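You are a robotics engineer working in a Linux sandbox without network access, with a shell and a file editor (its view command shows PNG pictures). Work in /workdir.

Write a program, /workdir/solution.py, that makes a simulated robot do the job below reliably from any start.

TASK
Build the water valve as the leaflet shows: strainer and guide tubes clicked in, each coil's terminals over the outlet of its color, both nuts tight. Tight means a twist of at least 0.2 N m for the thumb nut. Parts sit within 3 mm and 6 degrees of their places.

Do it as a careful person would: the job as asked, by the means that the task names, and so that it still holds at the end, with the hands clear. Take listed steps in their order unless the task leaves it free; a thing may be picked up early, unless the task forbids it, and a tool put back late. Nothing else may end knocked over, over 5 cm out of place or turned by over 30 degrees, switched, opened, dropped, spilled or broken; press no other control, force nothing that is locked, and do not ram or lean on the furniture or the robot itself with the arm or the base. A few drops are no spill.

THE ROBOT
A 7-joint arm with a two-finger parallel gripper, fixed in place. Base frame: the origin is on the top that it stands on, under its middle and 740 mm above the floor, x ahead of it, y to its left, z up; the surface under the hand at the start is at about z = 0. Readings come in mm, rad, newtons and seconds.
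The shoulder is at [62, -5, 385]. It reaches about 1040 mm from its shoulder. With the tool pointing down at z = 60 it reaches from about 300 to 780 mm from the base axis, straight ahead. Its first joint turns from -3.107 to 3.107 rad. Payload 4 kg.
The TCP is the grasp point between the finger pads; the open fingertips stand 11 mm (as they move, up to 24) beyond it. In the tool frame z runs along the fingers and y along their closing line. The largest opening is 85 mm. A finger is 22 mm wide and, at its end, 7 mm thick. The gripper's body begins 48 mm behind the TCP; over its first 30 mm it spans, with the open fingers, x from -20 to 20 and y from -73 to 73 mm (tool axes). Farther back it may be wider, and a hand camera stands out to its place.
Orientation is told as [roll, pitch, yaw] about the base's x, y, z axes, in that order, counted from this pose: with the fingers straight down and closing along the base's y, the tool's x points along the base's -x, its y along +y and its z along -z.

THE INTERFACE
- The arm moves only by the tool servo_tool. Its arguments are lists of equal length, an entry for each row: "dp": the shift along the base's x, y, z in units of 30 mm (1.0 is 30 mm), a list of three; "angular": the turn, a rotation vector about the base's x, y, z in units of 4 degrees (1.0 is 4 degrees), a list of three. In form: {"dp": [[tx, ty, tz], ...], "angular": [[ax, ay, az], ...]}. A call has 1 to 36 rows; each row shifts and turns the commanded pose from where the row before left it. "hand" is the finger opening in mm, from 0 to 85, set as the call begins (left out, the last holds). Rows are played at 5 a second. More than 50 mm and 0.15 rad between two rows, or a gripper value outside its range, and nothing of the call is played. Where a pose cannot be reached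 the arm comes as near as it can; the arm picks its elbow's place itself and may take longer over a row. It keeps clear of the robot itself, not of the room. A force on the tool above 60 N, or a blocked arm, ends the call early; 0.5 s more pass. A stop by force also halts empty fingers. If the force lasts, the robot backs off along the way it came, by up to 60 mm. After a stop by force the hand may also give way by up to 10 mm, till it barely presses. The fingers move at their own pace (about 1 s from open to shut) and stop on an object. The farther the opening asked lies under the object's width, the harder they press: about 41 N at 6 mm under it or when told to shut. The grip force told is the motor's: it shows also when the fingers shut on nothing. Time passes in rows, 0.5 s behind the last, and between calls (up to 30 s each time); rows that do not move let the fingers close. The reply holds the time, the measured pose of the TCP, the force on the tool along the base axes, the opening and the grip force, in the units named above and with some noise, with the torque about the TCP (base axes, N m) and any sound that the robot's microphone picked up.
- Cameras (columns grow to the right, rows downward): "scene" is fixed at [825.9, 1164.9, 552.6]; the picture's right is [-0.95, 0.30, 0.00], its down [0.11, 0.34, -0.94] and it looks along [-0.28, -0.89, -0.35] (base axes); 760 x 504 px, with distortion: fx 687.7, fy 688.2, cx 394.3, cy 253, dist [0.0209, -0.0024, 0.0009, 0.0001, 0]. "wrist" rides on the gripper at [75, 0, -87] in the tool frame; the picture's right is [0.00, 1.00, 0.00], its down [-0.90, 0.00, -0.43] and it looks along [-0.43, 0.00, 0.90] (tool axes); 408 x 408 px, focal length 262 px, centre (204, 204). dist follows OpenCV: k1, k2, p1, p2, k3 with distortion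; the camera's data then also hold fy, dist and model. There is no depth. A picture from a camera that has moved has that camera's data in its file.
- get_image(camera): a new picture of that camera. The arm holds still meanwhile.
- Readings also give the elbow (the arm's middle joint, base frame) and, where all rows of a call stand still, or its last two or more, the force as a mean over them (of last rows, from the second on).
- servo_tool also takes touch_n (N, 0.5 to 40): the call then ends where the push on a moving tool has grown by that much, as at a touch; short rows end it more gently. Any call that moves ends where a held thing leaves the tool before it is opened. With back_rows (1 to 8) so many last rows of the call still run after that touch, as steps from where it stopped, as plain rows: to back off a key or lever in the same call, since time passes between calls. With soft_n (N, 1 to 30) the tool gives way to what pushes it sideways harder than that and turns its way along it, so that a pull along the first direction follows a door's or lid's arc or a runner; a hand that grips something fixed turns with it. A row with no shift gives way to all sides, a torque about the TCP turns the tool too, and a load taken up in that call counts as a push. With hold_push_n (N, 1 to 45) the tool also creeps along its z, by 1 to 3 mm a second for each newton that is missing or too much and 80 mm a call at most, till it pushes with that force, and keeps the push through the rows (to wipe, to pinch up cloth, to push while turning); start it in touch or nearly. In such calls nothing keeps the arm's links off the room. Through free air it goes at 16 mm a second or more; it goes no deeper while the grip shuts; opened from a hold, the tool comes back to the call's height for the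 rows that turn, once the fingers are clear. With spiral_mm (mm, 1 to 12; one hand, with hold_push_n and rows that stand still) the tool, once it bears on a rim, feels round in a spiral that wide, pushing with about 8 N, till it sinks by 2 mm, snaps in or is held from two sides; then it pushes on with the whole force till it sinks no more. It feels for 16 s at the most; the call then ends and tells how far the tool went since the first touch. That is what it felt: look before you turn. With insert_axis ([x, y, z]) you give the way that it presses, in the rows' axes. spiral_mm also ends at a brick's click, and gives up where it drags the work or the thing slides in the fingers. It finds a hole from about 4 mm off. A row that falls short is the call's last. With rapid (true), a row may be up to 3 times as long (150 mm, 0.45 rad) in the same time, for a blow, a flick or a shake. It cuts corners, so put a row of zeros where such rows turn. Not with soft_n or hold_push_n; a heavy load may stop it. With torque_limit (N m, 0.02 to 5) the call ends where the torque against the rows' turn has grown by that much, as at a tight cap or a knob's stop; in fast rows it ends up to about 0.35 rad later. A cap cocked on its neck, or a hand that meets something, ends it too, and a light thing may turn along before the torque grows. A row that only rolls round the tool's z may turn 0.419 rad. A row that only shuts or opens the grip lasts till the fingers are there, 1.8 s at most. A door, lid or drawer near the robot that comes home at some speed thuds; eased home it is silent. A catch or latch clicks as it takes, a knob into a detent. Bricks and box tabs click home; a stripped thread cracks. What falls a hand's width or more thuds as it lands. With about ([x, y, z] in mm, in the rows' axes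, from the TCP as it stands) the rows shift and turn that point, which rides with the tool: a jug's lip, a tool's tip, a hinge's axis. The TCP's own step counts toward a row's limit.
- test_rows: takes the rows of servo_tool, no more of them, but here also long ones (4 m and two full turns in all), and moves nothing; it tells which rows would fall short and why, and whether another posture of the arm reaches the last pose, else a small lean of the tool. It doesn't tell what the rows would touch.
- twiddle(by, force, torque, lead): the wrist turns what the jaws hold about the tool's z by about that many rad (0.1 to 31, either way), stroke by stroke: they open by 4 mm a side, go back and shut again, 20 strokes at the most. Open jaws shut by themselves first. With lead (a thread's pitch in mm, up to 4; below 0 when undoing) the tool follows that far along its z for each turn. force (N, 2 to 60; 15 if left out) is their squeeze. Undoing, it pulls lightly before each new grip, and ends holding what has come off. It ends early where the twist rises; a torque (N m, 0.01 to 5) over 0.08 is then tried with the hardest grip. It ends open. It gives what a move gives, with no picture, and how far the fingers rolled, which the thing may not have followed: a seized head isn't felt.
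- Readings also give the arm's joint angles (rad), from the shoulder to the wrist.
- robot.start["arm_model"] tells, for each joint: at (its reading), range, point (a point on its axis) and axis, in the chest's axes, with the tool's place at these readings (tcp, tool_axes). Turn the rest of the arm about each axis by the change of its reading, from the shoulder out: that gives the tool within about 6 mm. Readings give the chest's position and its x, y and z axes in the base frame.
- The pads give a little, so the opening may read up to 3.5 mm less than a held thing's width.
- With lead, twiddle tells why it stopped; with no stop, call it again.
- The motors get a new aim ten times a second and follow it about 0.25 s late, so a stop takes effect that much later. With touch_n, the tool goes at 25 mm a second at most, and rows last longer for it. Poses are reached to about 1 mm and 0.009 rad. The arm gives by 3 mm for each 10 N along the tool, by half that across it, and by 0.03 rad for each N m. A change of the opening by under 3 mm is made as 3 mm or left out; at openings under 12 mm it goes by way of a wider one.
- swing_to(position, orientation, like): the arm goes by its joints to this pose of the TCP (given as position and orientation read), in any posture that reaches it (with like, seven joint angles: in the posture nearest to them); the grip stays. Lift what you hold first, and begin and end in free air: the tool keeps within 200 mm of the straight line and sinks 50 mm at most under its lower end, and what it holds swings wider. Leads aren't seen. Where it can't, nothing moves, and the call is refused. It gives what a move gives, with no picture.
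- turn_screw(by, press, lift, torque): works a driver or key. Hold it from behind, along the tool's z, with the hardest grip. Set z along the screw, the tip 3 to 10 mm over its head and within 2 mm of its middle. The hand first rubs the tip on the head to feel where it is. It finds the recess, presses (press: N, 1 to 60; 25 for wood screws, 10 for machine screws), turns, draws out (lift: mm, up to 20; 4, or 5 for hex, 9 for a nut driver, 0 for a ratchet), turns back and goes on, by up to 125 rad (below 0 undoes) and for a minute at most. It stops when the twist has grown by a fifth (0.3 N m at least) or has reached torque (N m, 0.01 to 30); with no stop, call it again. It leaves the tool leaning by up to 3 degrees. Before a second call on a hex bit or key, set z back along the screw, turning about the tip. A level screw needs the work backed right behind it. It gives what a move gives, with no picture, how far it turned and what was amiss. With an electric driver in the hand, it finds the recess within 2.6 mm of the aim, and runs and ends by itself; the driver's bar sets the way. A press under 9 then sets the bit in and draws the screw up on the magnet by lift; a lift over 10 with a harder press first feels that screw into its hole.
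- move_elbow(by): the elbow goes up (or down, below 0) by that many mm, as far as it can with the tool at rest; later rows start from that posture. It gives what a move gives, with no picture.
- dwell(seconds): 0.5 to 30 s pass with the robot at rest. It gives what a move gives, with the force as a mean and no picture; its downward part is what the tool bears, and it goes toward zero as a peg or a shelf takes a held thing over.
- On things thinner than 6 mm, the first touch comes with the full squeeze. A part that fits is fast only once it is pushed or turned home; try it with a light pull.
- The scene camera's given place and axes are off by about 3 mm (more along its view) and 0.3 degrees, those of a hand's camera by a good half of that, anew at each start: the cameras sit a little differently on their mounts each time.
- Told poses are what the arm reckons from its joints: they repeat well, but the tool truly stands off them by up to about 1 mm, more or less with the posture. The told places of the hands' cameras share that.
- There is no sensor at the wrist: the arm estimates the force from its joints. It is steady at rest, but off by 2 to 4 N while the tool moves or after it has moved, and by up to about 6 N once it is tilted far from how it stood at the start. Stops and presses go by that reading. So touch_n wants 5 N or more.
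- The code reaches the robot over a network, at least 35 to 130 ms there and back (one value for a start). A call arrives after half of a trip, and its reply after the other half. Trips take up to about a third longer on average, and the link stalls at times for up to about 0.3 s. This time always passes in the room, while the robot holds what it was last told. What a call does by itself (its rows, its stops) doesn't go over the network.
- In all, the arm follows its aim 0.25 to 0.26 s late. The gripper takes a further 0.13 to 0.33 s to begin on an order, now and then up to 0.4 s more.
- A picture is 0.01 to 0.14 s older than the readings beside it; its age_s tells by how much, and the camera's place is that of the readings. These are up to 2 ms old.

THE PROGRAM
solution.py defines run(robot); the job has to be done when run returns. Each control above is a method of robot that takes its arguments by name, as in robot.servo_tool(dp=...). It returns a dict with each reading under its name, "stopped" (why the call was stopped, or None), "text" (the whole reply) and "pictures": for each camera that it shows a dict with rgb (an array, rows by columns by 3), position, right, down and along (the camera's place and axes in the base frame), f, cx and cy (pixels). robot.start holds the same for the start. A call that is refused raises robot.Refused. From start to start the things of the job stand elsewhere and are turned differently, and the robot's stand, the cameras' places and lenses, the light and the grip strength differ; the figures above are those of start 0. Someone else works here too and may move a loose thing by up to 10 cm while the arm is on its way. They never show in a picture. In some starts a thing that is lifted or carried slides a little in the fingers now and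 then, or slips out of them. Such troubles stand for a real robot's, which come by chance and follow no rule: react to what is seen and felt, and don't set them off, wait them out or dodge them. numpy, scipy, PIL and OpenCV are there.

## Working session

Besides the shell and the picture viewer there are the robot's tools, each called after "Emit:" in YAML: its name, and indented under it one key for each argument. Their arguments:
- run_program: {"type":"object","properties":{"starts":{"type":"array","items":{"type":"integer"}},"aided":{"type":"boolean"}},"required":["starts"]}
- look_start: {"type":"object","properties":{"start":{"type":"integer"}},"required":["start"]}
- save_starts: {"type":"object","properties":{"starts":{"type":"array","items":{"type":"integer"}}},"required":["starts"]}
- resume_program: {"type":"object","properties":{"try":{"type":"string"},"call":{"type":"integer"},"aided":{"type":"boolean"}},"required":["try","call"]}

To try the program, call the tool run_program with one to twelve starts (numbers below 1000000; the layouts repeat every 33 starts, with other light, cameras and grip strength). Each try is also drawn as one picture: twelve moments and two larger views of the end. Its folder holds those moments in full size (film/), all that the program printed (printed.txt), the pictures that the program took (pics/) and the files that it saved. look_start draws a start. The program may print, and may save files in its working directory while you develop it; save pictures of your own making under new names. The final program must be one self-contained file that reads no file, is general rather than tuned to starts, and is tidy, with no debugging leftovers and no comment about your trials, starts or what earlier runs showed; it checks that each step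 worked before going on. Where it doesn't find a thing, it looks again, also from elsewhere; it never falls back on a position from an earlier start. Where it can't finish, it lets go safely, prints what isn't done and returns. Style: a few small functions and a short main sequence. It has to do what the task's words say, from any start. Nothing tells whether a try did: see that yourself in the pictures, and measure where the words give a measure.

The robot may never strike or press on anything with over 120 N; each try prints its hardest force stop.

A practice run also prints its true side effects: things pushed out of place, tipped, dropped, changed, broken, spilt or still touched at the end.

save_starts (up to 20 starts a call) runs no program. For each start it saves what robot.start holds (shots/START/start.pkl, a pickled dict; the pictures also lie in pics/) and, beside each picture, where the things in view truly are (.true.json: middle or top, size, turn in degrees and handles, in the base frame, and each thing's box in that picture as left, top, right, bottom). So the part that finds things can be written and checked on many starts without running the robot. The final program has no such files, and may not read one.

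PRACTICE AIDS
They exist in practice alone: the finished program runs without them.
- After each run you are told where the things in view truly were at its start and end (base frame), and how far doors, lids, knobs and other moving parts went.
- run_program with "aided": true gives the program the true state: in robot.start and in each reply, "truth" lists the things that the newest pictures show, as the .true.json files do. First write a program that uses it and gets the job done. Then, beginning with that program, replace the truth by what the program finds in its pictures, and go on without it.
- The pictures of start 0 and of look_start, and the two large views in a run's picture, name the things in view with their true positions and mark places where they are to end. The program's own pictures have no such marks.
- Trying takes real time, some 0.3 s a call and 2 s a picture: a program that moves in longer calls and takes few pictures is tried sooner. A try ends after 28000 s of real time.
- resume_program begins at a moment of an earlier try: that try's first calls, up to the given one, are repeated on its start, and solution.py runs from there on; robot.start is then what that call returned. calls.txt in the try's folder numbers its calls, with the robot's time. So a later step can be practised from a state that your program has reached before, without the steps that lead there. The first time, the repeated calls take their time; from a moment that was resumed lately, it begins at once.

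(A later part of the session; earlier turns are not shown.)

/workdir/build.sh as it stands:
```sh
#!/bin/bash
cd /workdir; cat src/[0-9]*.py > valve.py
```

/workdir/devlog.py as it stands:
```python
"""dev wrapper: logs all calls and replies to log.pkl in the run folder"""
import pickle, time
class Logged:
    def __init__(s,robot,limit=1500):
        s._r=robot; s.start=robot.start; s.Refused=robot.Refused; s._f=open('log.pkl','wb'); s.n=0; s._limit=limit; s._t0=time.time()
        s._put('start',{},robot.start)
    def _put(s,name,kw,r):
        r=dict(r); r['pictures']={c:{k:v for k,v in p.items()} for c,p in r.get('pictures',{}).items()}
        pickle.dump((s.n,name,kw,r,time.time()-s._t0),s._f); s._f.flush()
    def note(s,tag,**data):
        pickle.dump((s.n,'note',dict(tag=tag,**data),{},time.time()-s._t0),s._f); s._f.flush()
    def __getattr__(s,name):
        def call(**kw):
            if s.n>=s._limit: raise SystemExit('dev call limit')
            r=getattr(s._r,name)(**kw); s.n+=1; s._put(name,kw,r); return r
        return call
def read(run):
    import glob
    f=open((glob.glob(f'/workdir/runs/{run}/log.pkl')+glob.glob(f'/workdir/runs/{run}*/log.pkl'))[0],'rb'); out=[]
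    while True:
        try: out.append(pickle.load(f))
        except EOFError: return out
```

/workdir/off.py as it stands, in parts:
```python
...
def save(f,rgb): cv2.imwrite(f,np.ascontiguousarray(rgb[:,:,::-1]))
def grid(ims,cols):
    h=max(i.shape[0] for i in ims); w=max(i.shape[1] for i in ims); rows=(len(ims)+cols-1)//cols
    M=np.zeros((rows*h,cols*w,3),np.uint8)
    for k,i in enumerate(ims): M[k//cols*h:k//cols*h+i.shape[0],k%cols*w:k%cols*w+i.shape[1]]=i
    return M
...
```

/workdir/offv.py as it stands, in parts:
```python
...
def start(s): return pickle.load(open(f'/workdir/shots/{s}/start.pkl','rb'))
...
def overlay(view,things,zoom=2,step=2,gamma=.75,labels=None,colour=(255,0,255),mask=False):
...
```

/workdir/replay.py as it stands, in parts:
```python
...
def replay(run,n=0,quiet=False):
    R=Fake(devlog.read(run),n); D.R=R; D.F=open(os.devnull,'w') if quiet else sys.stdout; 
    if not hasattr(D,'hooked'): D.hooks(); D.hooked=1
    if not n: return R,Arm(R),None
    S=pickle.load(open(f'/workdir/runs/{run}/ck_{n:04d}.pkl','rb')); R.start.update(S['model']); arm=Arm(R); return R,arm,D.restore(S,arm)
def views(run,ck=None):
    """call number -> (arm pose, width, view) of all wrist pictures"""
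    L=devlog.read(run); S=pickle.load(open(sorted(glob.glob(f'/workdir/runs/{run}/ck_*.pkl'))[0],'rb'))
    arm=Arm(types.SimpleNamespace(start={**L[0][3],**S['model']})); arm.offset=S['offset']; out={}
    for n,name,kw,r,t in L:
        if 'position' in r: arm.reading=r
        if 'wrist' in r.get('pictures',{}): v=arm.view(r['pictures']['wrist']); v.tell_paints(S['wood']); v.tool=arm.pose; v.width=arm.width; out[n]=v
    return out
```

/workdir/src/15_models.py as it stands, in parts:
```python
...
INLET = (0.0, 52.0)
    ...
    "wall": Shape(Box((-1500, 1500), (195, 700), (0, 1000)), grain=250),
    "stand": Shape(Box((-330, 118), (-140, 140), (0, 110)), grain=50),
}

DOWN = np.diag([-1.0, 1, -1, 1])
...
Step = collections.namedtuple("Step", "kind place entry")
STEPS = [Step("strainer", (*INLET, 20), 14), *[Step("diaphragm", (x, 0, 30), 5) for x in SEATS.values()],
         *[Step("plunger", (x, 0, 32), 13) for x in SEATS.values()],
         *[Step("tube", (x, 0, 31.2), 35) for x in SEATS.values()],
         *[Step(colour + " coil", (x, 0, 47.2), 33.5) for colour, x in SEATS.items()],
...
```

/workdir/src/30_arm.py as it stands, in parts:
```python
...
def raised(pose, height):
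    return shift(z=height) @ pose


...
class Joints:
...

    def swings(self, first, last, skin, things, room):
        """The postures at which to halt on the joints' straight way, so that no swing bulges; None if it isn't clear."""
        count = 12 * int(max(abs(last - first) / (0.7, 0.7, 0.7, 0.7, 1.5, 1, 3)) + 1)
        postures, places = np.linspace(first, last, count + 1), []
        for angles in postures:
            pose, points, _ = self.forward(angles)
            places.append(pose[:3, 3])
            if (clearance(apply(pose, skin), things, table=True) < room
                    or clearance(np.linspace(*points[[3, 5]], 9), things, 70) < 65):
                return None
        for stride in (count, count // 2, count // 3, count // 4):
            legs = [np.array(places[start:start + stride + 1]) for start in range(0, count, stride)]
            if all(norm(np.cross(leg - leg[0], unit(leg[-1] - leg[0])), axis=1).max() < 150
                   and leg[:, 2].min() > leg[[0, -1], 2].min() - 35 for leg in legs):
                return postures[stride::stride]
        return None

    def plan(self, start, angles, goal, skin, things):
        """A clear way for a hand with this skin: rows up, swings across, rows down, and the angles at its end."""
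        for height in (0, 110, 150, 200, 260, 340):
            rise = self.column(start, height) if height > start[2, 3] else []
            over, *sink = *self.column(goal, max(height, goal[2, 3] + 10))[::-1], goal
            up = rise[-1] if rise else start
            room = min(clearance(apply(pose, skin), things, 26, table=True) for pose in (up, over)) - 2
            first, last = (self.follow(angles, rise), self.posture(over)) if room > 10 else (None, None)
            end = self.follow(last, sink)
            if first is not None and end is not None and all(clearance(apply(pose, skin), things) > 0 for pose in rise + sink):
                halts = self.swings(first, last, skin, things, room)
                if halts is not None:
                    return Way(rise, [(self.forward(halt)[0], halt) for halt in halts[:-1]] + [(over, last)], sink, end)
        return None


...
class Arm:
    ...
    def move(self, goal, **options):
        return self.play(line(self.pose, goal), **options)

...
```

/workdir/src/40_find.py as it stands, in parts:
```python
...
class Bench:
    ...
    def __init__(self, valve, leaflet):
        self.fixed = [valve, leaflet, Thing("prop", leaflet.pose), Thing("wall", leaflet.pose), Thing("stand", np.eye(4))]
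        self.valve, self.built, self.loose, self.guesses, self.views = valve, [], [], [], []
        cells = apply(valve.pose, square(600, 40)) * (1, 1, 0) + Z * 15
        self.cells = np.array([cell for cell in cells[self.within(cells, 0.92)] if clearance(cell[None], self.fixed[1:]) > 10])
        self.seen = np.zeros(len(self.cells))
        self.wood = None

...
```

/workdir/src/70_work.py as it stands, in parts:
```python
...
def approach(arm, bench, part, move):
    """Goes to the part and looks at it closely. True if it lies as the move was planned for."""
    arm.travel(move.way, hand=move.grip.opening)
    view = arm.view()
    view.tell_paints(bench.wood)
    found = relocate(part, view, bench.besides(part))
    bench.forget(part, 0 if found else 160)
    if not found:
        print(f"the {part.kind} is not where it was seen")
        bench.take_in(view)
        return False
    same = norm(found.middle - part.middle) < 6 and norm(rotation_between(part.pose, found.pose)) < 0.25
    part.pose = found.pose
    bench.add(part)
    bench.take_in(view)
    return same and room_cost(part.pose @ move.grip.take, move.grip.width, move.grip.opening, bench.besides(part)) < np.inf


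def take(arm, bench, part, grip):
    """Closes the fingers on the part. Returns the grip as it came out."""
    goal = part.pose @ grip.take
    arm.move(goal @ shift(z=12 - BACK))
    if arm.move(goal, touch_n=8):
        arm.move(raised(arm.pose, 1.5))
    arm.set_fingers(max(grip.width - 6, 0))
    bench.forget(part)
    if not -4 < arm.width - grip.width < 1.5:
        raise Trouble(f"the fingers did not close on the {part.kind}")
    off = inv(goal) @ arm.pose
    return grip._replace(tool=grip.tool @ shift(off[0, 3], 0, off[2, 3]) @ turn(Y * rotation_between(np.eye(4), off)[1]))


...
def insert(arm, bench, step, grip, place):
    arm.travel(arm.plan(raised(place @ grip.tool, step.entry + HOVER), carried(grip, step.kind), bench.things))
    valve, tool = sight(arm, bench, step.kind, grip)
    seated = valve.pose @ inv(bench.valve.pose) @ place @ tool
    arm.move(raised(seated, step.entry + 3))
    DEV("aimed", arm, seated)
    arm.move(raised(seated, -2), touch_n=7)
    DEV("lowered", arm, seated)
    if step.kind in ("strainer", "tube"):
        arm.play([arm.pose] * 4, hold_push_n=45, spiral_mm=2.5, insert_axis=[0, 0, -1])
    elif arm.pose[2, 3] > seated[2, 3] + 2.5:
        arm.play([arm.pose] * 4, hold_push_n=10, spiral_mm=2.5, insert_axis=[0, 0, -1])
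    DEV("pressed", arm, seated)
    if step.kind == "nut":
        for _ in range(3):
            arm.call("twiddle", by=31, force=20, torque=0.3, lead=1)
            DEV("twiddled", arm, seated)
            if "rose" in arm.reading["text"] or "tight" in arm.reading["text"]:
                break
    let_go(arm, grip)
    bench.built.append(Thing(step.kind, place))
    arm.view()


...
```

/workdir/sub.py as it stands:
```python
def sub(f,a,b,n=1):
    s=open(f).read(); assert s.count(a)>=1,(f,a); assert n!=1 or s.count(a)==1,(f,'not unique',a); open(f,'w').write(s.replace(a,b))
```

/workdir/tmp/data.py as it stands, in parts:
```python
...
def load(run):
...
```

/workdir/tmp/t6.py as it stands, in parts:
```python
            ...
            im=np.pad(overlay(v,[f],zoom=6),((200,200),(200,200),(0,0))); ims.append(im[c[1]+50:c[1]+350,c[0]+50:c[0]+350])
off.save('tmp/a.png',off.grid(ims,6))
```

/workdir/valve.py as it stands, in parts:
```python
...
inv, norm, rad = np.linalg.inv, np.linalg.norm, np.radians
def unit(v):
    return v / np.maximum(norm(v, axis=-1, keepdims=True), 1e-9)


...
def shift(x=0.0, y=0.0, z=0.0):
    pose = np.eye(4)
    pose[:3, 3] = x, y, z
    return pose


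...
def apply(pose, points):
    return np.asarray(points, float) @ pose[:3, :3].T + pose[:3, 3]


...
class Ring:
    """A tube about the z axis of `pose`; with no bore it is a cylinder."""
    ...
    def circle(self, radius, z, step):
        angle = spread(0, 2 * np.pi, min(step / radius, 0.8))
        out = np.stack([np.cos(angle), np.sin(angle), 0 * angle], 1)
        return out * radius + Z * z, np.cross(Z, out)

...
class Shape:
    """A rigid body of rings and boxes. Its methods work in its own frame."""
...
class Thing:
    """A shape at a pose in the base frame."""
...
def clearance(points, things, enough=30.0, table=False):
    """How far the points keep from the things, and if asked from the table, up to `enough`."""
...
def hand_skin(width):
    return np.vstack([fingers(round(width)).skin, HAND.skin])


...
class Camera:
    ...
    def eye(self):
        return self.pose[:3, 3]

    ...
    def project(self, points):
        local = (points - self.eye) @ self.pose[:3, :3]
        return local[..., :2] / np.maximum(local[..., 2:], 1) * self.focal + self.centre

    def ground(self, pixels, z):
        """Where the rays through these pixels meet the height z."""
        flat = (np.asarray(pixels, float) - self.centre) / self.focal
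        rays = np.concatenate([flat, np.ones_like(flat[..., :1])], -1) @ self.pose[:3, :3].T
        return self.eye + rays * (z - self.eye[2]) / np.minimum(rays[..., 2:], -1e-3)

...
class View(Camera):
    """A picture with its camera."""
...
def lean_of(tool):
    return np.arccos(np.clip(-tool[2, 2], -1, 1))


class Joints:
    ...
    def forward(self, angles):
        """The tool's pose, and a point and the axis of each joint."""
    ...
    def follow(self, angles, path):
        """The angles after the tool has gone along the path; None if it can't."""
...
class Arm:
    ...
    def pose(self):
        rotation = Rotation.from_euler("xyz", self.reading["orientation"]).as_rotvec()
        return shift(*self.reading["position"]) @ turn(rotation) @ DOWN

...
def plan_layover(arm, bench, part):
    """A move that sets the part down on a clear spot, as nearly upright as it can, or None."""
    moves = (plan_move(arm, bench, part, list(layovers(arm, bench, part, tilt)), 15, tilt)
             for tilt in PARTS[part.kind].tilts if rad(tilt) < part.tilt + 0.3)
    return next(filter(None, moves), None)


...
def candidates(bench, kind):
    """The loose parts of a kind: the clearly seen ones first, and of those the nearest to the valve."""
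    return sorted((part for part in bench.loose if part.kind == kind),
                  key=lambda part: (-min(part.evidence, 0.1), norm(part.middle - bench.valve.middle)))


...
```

```bash
cd /workdir && tail -9 runs/011_start0/calls.txt; head -3 runs/011_start0/calls.txt; ls runs/011_start0; python3 - <<'E'
from sub import sub
sub('src/70_work.py','''    if not -4 < arm.width - grip.width < 1.5:''','''    if arm.reading["finger_force"] < 2 or arm.width > grip.width + 2:''')
sub('src/15_models.py','Step("strainer", (*INLET, 20), 14)','Step("strainer", (*INLET, 20.5), 13.5)')
E
sh build.sh; cat > tmp/v.py <<'E'
from replay import *
run=sys.argv[1]; V=views(run); ims=[]
L=devlog.read(run); S=pickle.load(open(sorted(glob.glob(f'/workdir/runs/{run}/ck_*.pkl'))[0],'rb'))
notes={}
for n,name,kw,r,t in L:
    if name=='note': notes.setdefault(n,[]).append(kw)
for n in map(int,sys.argv[2].split(',')):
    v=V[n]; th=[]
    for k in notes.get(n,[]):
        if k['tag']=='sight': th+=[Thing('valve',k['valve']),Thing(k['kind'],k['pose']@inv(k['tool']))]
        if k['tag']=='relocate': th+=[Thing(k['kind'],k['after'] if k['after'] is not None else k['before'])]
        if k['tag']=='show': th+=[Thing(*t) for t in k['things']]
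    if len(sys.argv)>4: th=[]
    z=float(sys.argv[3]) if len(sys.argv)>3 else 3; im=overlay(v,th,zoom=z,step=5)
    c=(v.project(apply(v.tool,[0,0,45.]))*z).astype(int); h=210
    y0=int(np.clip(c[1]-h,0,im.shape[0]-2*h)); x0=int(np.clip(c[0]-h,0,im.shape[1]-2*h))
    im=im[y0:y0+2*h,x0:x0+2*h].copy() if z>1.1 else im; cv2.putText(im,str(n),(4,16),0,.6,(255,255,0),2); ims.append(im)
off.save('tmp/a.png',off.grid(ims,min(len(ims),3)))
E
python3 tmp/v.py 011_start0 4,11,17 2.5
```

```text
45 138.6 s get_image
46 139.6 s dwell
47 141.3 s servo_tool
48 143.0 s swing_to
49 144.2 s servo_tool
50 144.2 s get_image
51 145.4 s servo_tool
52 147.4 s servo_tool
53 149.0 s servo_tool
1 7.4 s swing_to
2 8.1 s servo_tool
3 8.2 s get_image
calls.txt
ck_0001.pkl
ck_0018.pkl
dev.txt
film
film.png
log.pkl
pics
printed.txt
solution.py
```

View /workdir/tmp/a.png

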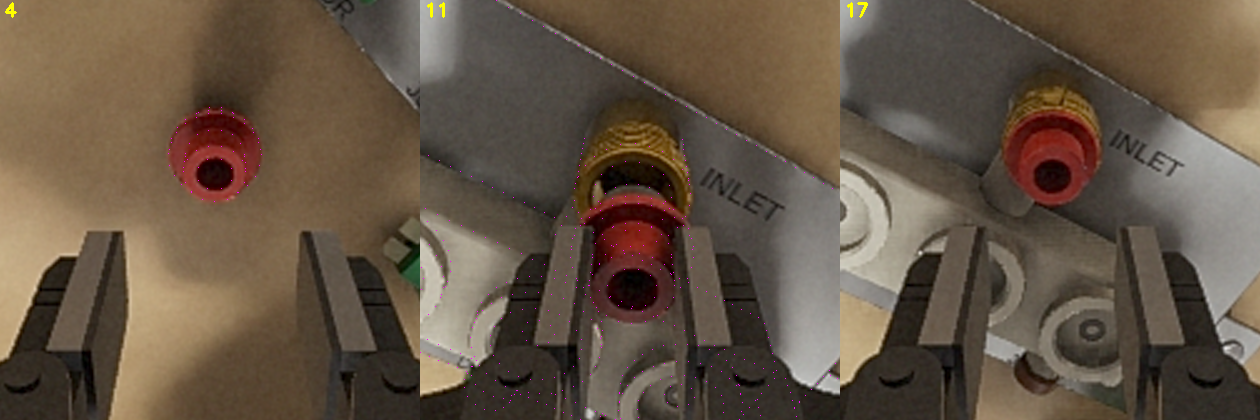

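Emit:
resume_program:
  try: "011_start0"
  call: 46

```text
start 0: the program ran to its end; ended at 282 s after 104 calls; force stops 0; side effects: none; picture: runs/012_start0/film.png
truly, at the start (base frame, mm): diaphragm middle [486.0, 93.0, 8.0], turned -96.0 degrees; valve plunger middle [392.0, 190.0, 17.0], turned -34.0 degrees; blue coil middle [414.0, -177.0, 14.0], turned 140.0 degrees; diaphragm middle [762.0, 233.0, 8.0], turned 114.0 degrees; valve plunger middle [585.0, 11.0, 17.0], turned -168.0 degrees; green coil middle [262.0, -48.0, 14.0], turned 143.0 degrees; diaphragm middle [342.0, 199.0, 8.0], turned 69.0 degrees; valve plunger middle [593.0, 297.0, 17.0], turned 1.0 degrees; brown coil middle [364.0, -413.0, 14.0], turned -120.0 degrees; coil yoke middle [215.0, -207.0, 7.0], turned 75.0 degrees; guide tube middle [367.0, 119.0, 12.0], turned -122.0 degrees; guide tube middle [734.0, 63.0, 12.0], turned 141.0 degrees; guide tube middle [576.0, 232.0, 12.0], turned -17.0 degrees; thumb nut middle [313.0, -275.0, 9.0], turned -61.0 degrees; thumb nut middle [185.0, -359.0, 9.0], turned 85.0 degrees; inlet strainer middle [309.0, 29.0, 14.0], turned -166.0 degrees
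truly, at the end (base frame, mm): diaphragm middle [418.0, 1.0, 38.0], turned -107.0 degrees; valve plunger middle [386.0, -31.0, 54.0], turned -64.0 degrees; blue coil middle [414.0, -177.0, 14.0], turned 140.0 degrees; diaphragm middle [353.0, -64.0, 38.0], turned 123.0 degrees; valve plunger middle [419.0, 0.0, 54.0], turned -169.0 degrees; green coil middle [262.0, -48.0, 14.0], turned 143.0 degrees; diaphragm middle [386.0, -32.0, 38.0], turned 37.0 degrees; valve plunger middle [353.0, -64.0, 54.0], turned -29.0 degrees; brown coil middle [364.0, -413.0, 14.0], turned -120.0 degrees; coil yoke middle [215.0, -207.0, 7.0], turned 75.0 degrees; guide tube middle [367.0, 119.0, 12.0], turned -122.0 degrees; guide tube middle [734.0, 63.0, 12.0], turned 141.0 degrees; guide tube middle [576.0, 232.0, 12.0], turned -17.0 degrees; thumb nut middle [313.0, -275.0, 9.0], turned -61.0 degrees; inlet strainer middle [422.0, -69.0, 37.0], turned 177.0 degrees; plunger holder middle [605.0, 131.0, 8.0], turned -135.0 degrees
Traceback (most recent call last):
  File "/workdir/valve.py", line 670, in call
    self.reading = getattr(self.robot, control)(**arguments)
                   ~~~~~~~~~~~~~~~~~~~~~~~~~~~~^^^^^^^^^^^^^
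  File "/workdir/devlog.py", line 15, in call
    r=getattr(s._r,name)(**kw); s.n+=1; s._put(name,kw,r); return r
Refused: it found no way there; nothing moved

The above exception was the direct cause of the following exception:

Traceback (most recent call last):
  File "solution.py", line 16, in run
    M.do_step(arm,bench,step)
    ~~~~~~~~~^^^^^^^^^^^^^^^^
  File "/workdir/valve.py", line 1257, in do_step
    if approach(arm, bench, part, move):
       ~~~~~~~~^^^^^^^^^^^^^^^^^^^^^^^^
  File "/workdir/valve.py", line 1169, in approach
    arm.travel(move.way, hand=move.grip.opening)
    ~~~~~~~~~~^^^^^^^^^^^^^^^^^^^^^^^^^^^^^^^^^^
  File "/workdir/valve.py", line 703, in travel
    self.expect(pose, self.call("swing_to", position=pose[:3, 3].tolist(), orientation=orientation.tolist(),
                      ~~~~~~~~~^^^^^^^^^^^^^^^^^^^^^^^^^^^^^^^^^^^^^^^^^^^^^^^^^^^^^^^^^^^^^^^^^^^^^^^^^^^^^
  File "/workdir/valve.py", line 672, in call
    raise Trouble(f"{control} was refused: {refusal}") from refusal
valve.Trouble: swing_to was refused: it found no way there; nothing moved
```

```bash
cd /workdir && cat runs/012_start0/dev.txt | grep -v '^ \|^Trace\|^$' | sed 's/; the commanded pose.*//; s/the force on the tool changed by as much as was asked/touch/; s/array//g'| cut -c1-260 | head -70; python3 - <<'E'
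import devlog
L=devlog.read('012_start0'); print(L[-1][4], L[-1][3]['joint angles'],L[-1][3]['position'])
E
```

```text
[1 141s] === STEP diaphragm (-46.0, 0, 30)
[1 141s] plan diaphragm[486.  93.   8.] t0 fit 1s lean 0/0 w16/34 tcp[ 0.  0. 32.]
[5 145s] relocate diaphragm[486.  93.   8.] t0 -> (([-0.8, -0.1, -0. ]), ([0., 0., 0.]), 'score 0.90')
[8 151s] took diaphragm w 12.9 f 2.1 off [-0.6  0.  -0.4]
[12 156s] sight valve [-0.6  0.4 -0.1] [-0.   0.  -0.1] part(tool axes) [-0.6 -0.  -0.1] [-0. -0. -0.] w 9.5
[13 157s] aimed [ 0.5 -0.2  8. ] [-0.3 -0.1 -0. ] F [2.7, 0.3, 0.6] w 9.5 7.1
[14 158s] lowered [-0.6  0.1  0. ] [ 0.2 -0.1 -0. ] F [-0.1, 0.7, 5.8] w 9.5 7.9
[14 158s] pressed [-0.6  0.1  0. ] [ 0.2 -0.1 -0. ] F [-0.1, 0.7, 5.8] w 9.5 7.9
[18 161s] === STEP diaphragm (0.0, 0, 30)
[18 161s] plan diaphragm[342. 199.   8.] t0 fit 1s lean 0/0 w16/34 tcp[ 0.  0. 32.]
[21 165s] relocate diaphragm[342. 199.   8.] t0 -> (([ 0.2,  0.8, -0. ]), ([0., 0., 0.]), 'score 0.92')
[24 170s] took diaphragm w 10.1 f 5.4 off [-0.3  0.5 -0.3]
[28 175s] sight valve [-0.4  0.2  0.6] [ 0.1  0.3 -0. ] part(tool axes) [ 0.2 -0.   0. ] [-0.  -0.1  0. ] w 10.1
[29 176s] aimed [-0.6  0.2  8. ] [ 0.1 -0.1 -0.2] F [1.0, -2.7, 0.3] w 10.1 5.6
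[30 177s] lowered [-0.   0.4  0.4] [ 0.1 -0.2 -0.2] F [0.8, -0.8, 6.1] w 10.1 5.1
[30 177s] pressed [-0.   0.4  0.4] [ 0.1 -0.2 -0.2] F [0.8, -0.8, 6.1] w 10.1 5.1
[34 181s] === STEP diaphragm (46.0, 0, 30)
[34 181s] plan diaphragm[763. 233.   8.] t0 fit 1s lean 5/5 w16/34 tcp[-2. -0. 33.]
[38 189s] relocate diaphragm[763. 233.   8.] t0 -> (([-1.1,  0.5, -0. ]), ([0., 0., 0.]), 'score 0.93')
[41 194s] took diaphragm w 9.5 f 8.4 off [-1.   0.   0.3]
[45 202s] sight valve [-0.2  0.1  0.4] [ 0.1  0.  -0. ] part(tool axes) [-0.5  0.  -0. ] [-0. -0. -0.] w 9.5
[46 203s] aimed [0.9 0.5 8.5] [-0.2  0.  -0.1] F [0.1, -0.9, 0.3] w 9.5 9.0
[47 205s]     servo_tool {'touch_n': 7} -> stopped in row 1: touch
[47 205s] lowered [-1.  -1.1 -1.1] [ 0.2 -0.  -0.1] F [1.3, -1.2, 1.3] w 9.2 8.7
[47 205s] pressed [-1.  -1.1 -1.1] [ 0.2 -0.  -0.1] F [1.3, -1.2, 1.3] w 9.2 8.7
[51 208s] === STEP plunger (-46.0, 0, 32)
[51 208s] plan plunger[585.  11.  17.] t0 fit 1s lean 0/0 w10/28 tcp[ 0.  0. 44.]
[54 213s] relocate plunger[585.  11.  17.] t0 -> (([-0.5,  0.4,  0. ]), ([0., 0., 0.]), 'score 0.48')
[57 218s] took plunger w 10.1 f 36.0 off [-0.3 -0.3  0.1]
[61 225s] sight valve [ 0.1 -0.1  0.2] [-0.1  0.   0.1] part(tool axes) [-0.5 -0.  -0.1] [-0.   0.1 -0. ] w 10.1
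[62 226s] aimed [ 0.   0.2 15.8] [-0.3  0.1 -0. ] F [0.3, -1.2, 1.0] w 10.1 35.8
[63 227s]     servo_tool {'touch_n': 7} -> stopped in row 1: touch
[63 227s] lowered [ 0.1 -0.6  1.5] [ 0.  -0.4 -0.1] F [0.6, -1.0, 2.7] w 10.1 35.7
[63 227s] pressed [ 0.1 -0.6  1.5] [ 0.  -0.4 -0.1] F [0.6, -1.0, 2.7] w 10.1 35.7
[67 232s] === STEP plunger (0.0, 0, 32)
[67 232s] plan plunger[392. 187.  17.] t0 fit 0s lean 0/0 w10/28 tcp[ 0.  0. 44.]
[71 236s] relocate plunger[392. 187.  17.] t0 -> (([-0. ,  3.2, -0. ]), ([0., 0., 0.]), 'score 0.55')
[74 242s] took plunger w 10.1 f 36.2 off [0.2 0.2 0.2]
[78 247s] sight valve [-0.3  0.1  0.4] [ 0.   0.3 -0. ] part(tool axes) [-0.4  0.  -0. ] [ 0.  -0.1  0. ] w 10.1
[79 248s] aimed [ 0.1  0.3 16.8] [0.3 0.1 0.2] F [1.5, -0.9, 0.9] w 10.1 36.2
[80 250s]     servo_tool {'touch_n': 7} -> stopped in row 1: touch
[80 250s] lowered [0.4 0.5 1.7] [ 0.1 -0.3 -0.3] F [1.3, -0.6, 1.8] w 10.1 36.0
[80 250s] pressed [0.4 0.5 1.7] [ 0.1 -0.3 -0.3] F [1.3, -0.6, 1.8] w 10.1 36.0
[84 253s] === STEP plunger (46.0, 0, 32)
[84 253s] plan plunger[593. 296.  17.] t0 fit 1s lean 0/0 w10/28 tcp[ 0.  0. 44.]
[88 259s] relocate plunger[593. 296.  17.] t0 -> (([-0.7,  0.8, -0. ]), ([0., 0., 0.]), 'score 0.55')
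[91 264s] took plunger w 10.1 f 23.2 off [-0.4  0.2  0.1]
[95 270s] sight valve [-0.1 -0.   0. ] [ 0.  0. -0.] part(tool axes) [-0.6 -0.  -0.1] [-0. -0. -0.] w 10.1
[96 271s] aimed [ 0.2 -0.3 16.4] [ 0.1 -0.1  0. ] F [0.7, -0.8, -0.5] w 10.1 23.7
[97 273s]     servo_tool {'touch_n': 7} -> stopped in row 1: touch
[97 273s] lowered [-0.1 -0.1  0.7] [0.1 0.  0. ] F [0.0, -0.6, 2.0] w 10.1 23.1
[97 273s] pressed [-0.1 -0.1  0.7] [0.1 0.  0. ] F [0.0, -0.6, 2.0] w 10.1 23.1
[101 276s] === STEP tube (-46.0, 0, 31.2)
[101 276s] plan tube[366. 116.  13.] t103 tilt0 1s lean 63/40 w14/32 tcp[ 0. 14. 44.]
Refused: it found no way there; nothing moved
The above exception was the direct cause of the following exception:
valve.Trouble: swing_to was refused: it found no way there; nothing moved
356.46014952659607 [1.011, 0.913, 0.459, 2.363, 0.063, 0.3, -0.993] [274.5, 30.1, 76.7]
```

```bash
cd /workdir && cat > tmp/r.py <<'E'
from replay import *
R,arm,b=replay('012_start0',101)
part=candidates(b,'tube')[0]; m=plan_layover(arm,b,part); J=arm.joints
print(arm.pose[:3,3],arm.angles, len(m.way.rise))
q=J.follow(arm.angles,m.way.rise)
np.set_printoptions(precision=2)
for p,a in m.way.swings:
    print(p[:3,3],np.degrees(lean_of(p)),a)
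    for t in np.linspace(0,1,7):
        P,pts,_=J.forward(q+(a-q)*t); print('    ',P[:3,3].round(0),'wrist',pts[5].round(0),'stand %.0f'%clearance(apply(P,hand_skin(32)),b.fixed[4:],200))
    q=a
print([ (n,name) for n,(name,kw,r) in R.L.items() if n>100])
E
python3 tmp/r.py
```

```text
[101 0s] plan tube[366. 116.  13.] t103 tilt0 1s lean 63/40 w14/32 tcp[ 0. 14. 44.]
[353.2 -64.8 126.6] [-0.23  0.56  0.    2.33 -0.01  0.25  0.23] 1
[274.18  30.39  76.84] 30.254076850460024 [ 1.    0.91  0.44  2.36  0.09  0.3  -1.02]
     [353. -65. 150.] wrist [354. -66. 459.] stand 200
     [340. -33. 129.] wrist [363. -22. 437.] stand 196
     [323.  -8. 111.] wrist [364.  24. 416.] stand 178
     [306.   9.  97.] wrist [357.  69. 396.] stand 159
     [291.  20.  86.] wrist [342. 111. 377.] stand 139
     [280.  26.  79.] wrist [320. 151. 360.] stand 121
     [274.  30.  77.] wrist [292. 185. 344.] stand 106
[306.98 146.48 150.  ] 63.0 [ 2.22  1.33  0.89  2.41  0.2   0.26 -2.27]
     [274.  30.  77.] wrist [292. 185. 344.] stand 106
     [275.  35.  79.] wrist [259. 215. 330.] stand 96
     [280.  43.  85.] wrist [223. 238. 319.] stand 90
     [289.  57.  95.] wrist [185. 255. 309.] stand 86
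     [299.  79. 110.] wrist [144. 267. 301.] stand 81
     [306. 109. 128.] wrist [103. 273. 295.] stand 82
     [307. 146. 150.] wrist [ 62. 273. 291.] stand 91
[(101, 'dwell'), (102, 'servo_tool'), (103, 'swing_to')]
```

```bash
cd /workdir && cat > tmp/r.py <<'E'
from offv import *
v=View(start(0)['pictures']['scene']); print(v.ground(np.array([[688,243.]]),100),v.ground(np.array([[688,243.]]),70))
ims=[]
for s in (0,1,5,12,17,22,28,30):
    v=View(start(s)['pictures']['scene']); pole=Thing('stand',np.eye(4)); im=overlay(v,[pole],zoom=1,step=6)
    for y in (0,100,-100):
        for z in range(100,900,25):
            q=v.project(np.array([-200.,y,z])); cv2.circle(im,(int(q[0]),int(q[1])),1,{0:(0,255,0),100:(0,255,255),-100:(255,255,0)}[y],-1)
    ims.append(cv2.resize(im,None,fx=.5,fy=.5,interpolation=cv2.INTER_AREA)); print(s,v.eye.round())
off.save('tmp/a.png',off.grid(ims,4))
E
python3 tmp/r.py
```

```text
[[-96.61 138.95 100.  ]] [[-157.75   70.95   70.  ]]
0 [ 826. 1165.  553.]
1 [633. 799. 344.]
5 [801. 825. 427.]
12 [-302.  991.  408.]
17 [-616.  -14.  382.]
22 [914. 868. 396.]
28 [  725. -1034.   519.]
30 [ 744. 1151.  593.]
```

View /workdir/tmp/a.png

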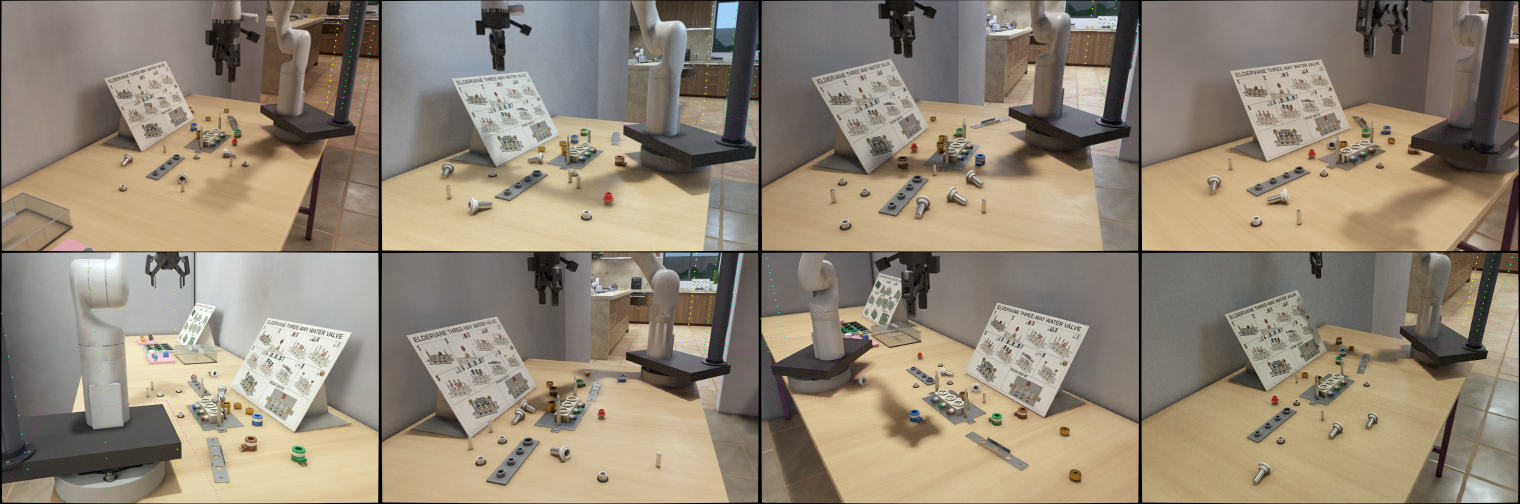

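```bash
cd /workdir && python3 - <<'E'
from offv import *
A=np.zeros((3,3));B=np.zeros(3)
for s,p in ((0,(688,246)),(1,(702,282)),(5,(698,240)),(22,(670,220))):
    v=View(start(s)['pictures']['scene']); d=unit(v.ground(np.array(p,float),0)-v.eye); M=np.eye(3)-np.outer(d,d); A+=M;B+=M@v.eye; print(v.ground(np.array(p,float),100).round())
print(np.linalg.solve(A,B))
E
```

```text
[-85. 153. 100.]
[-81. 146. 100.]
[-94. 129. 100.]
[-69. 157. 100.]
[-113.22  119.14   88.59]
```

```bash
cd /workdir && python3 - <<'E'
from sub import sub
sub('src/15_models.py','''(0, 110)), grain=50),
''','''(0, 110)), grain=50),
    "mast": Shape(Ring(55, 100, 1500, pose=shift(-105, 130)), grain=100),
''')
sub('src/15_models.py','Step("plunger", (x, 0, 32), 13)','Step("plunger", (x, 0, 37), 8.5)')
sub('src/15_models.py','Step("diaphragm", (x, 0, 30), 5)','Step("diaphragm", (x, 0, 30.3), 4.7)')
sub('src/15_models.py','Step("tube", (x, 0, 31.2), 35)','Step("tube", (x, 0, 31.2), 40)')
sub('src/40_find.py','''        self.fixed = [valve, leaflet, Thing("prop", leaflet.pose), Thing("wall", leaflet.pose), Thing("stand", np.eye(4))]
''','''        self.fixed = [valve, leaflet, Thing("prop", leaflet.pose), Thing("wall", leaflet.pose),
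                      Thing("stand", np.eye(4)), Thing("mast", np.eye(4))]
''')
f='src/30_arm.py'
sub(f,'''    def swings(self''','''    def links_clear(self, angles, things):
        shoulder, elbow, wrist = self.forward(angles)[1][[1, 3, 5]]
        return clearance(np.vstack([np.linspace(shoulder, elbow, 12), np.linspace(elbow, wrist, 9)]), things, 70) > 65

    def swings(self''')
sub(f,'''            pose, points, _ = self.forward(angles)
            places.append(pose[:3, 3])
            if (clearance(apply(pose, skin), things, table=True) < room
                    or clearance(np.linspace(*points[[3, 5]], 9), things, 70) < 65):
''','''            pose = self.forward(angles)[0]
            places.append(pose[:3, 3])
            if clearance(apply(pose, skin), things, table=True) < room or not self.links_clear(angles, things):
''')
sub(f,'''            if first is not None and end is not None and all(clearance(apply(pose, skin), things) > 0 for pose in rise + sink):
''','''            if (first is not None and end is not None and self.links_clear(end, things)
                    and all(clearance(apply(pose, skin), things) > 0 for pose in rise + sink)):
''')
sub('src/70_work.py','''    arm.move(raised(seated, -2), touch_n=7)''','''    arm.move(raised(seated, -1), touch_n=7)''')
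E
sh build.sh; python3 - <<'E'
import pickle
f='/workdir/runs/012_start0/ck_0101.pkl'; S=pickle.load(open(f,'rb'))
for k,p in S['built']:
    if k=='plunger': p[2,3]=37
pickle.dump(S,open(f,'wb'))
E
tail -4 runs/012_start0/calls.txt
```

```text
146 275.1 s get_image
147 276.2 s dwell
148 278.0 s servo_tool
149 282.3 s swing_to
```

Emit:
resume_program:
  try: "012_start0"
  call: 147

```text
start 0: the program ran to its end; ended at 601 s after 164 calls; force stops 0; side effects: none; picture: runs/013_start0/film.png
truly, at the start (base frame, mm): diaphragm middle [486.0, 93.0, 8.0], turned -96.0 degrees; valve plunger middle [392.0, 190.0, 17.0], turned -34.0 degrees; blue coil middle [414.0, -177.0, 14.0], turned 140.0 degrees; diaphragm middle [762.0, 233.0, 8.0], turned 114.0 degrees; valve plunger middle [585.0, 11.0, 17.0], turned -168.0 degrees; green coil middle [262.0, -48.0, 14.0], turned 143.0 degrees; diaphragm middle [342.0, 199.0, 8.0], turned 69.0 degrees; valve plunger middle [593.0, 297.0, 17.0], turned 1.0 degrees; brown coil middle [364.0, -413.0, 14.0], turned -120.0 degrees; coil yoke middle [215.0, -207.0, 7.0], turned 75.0 degrees; guide tube middle [367.0, 119.0, 12.0], turned -122.0 degrees; guide tube middle [734.0, 63.0, 12.0], turned 141.0 degrees; guide tube middle [576.0, 232.0, 12.0], turned -17.0 degrees; thumb nut middle [313.0, -275.0, 9.0], turned -61.0 degrees; thumb nut middle [185.0, -359.0, 9.0], turned 85.0 degrees; inlet strainer middle [309.0, 29.0, 14.0], turned -166.0 degrees
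truly, at the end (base frame, mm): blue coil middle [415.0, 4.0, 62.0], turned -134.0 degrees; green coil middle [262.0, -48.0, 14.0], turned 143.0 degrees; brown coil middle [364.0, -413.0, 14.0], turned -120.0 degrees; coil yoke middle [215.0, -207.0, 7.0], turned 75.0 degrees; guide tube middle [418.0, 1.0, 58.0], turned 88.0 degrees; guide tube middle [353.0, -64.0, 58.0], turned 92.0 degrees; guide tube middle [386.0, -32.0, 60.0], turned -40.0 degrees; thumb nut middle [313.0, -275.0, 9.0], turned -61.0 degrees; thumb nut middle [185.0, -359.0, 9.0], turned 85.0 degrees; inlet strainer middle [422.0, -69.0, 37.0], turned 177.0 degrees; leaflet middle [586.0, -232.0, 133.0], turned -135.0 degrees; plunger holder middle [605.0, 131.0, 8.0], turned -135.0 degrees
Traceback (most recent call last):
  File "solution.py", line 16, in run
    M.do_step(arm,bench,step)
    ~~~~~~~~~^^^^^^^^^^^^^^^^
  File "/workdir/valve.py", line 1268, in do_step
    raise Trouble(f"the {step.kind} could not be fitted")
valve.Trouble: the green coil could not be fitted
```

```bash
cd /workdir; ls; wc -l src/*.py
```

```text
__pycache__
build.sh
dev.py
devhooks.py
devlib.py
devlog.py
meas.py
off.py
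offv.py
old
pics
replay.py
runs
shots
solution.py
src
start0
sub.py
tmp
tools_montage.py
valve.py
  225 src/10_geometry.py
  104 src/15_models.py
  183 src/20_vision.py
  204 src/30_arm.py
  201 src/40_find.py
  175 src/50_grips.py
   76 src/60_survey.py
  100 src/70_work.py
 1268 total
```

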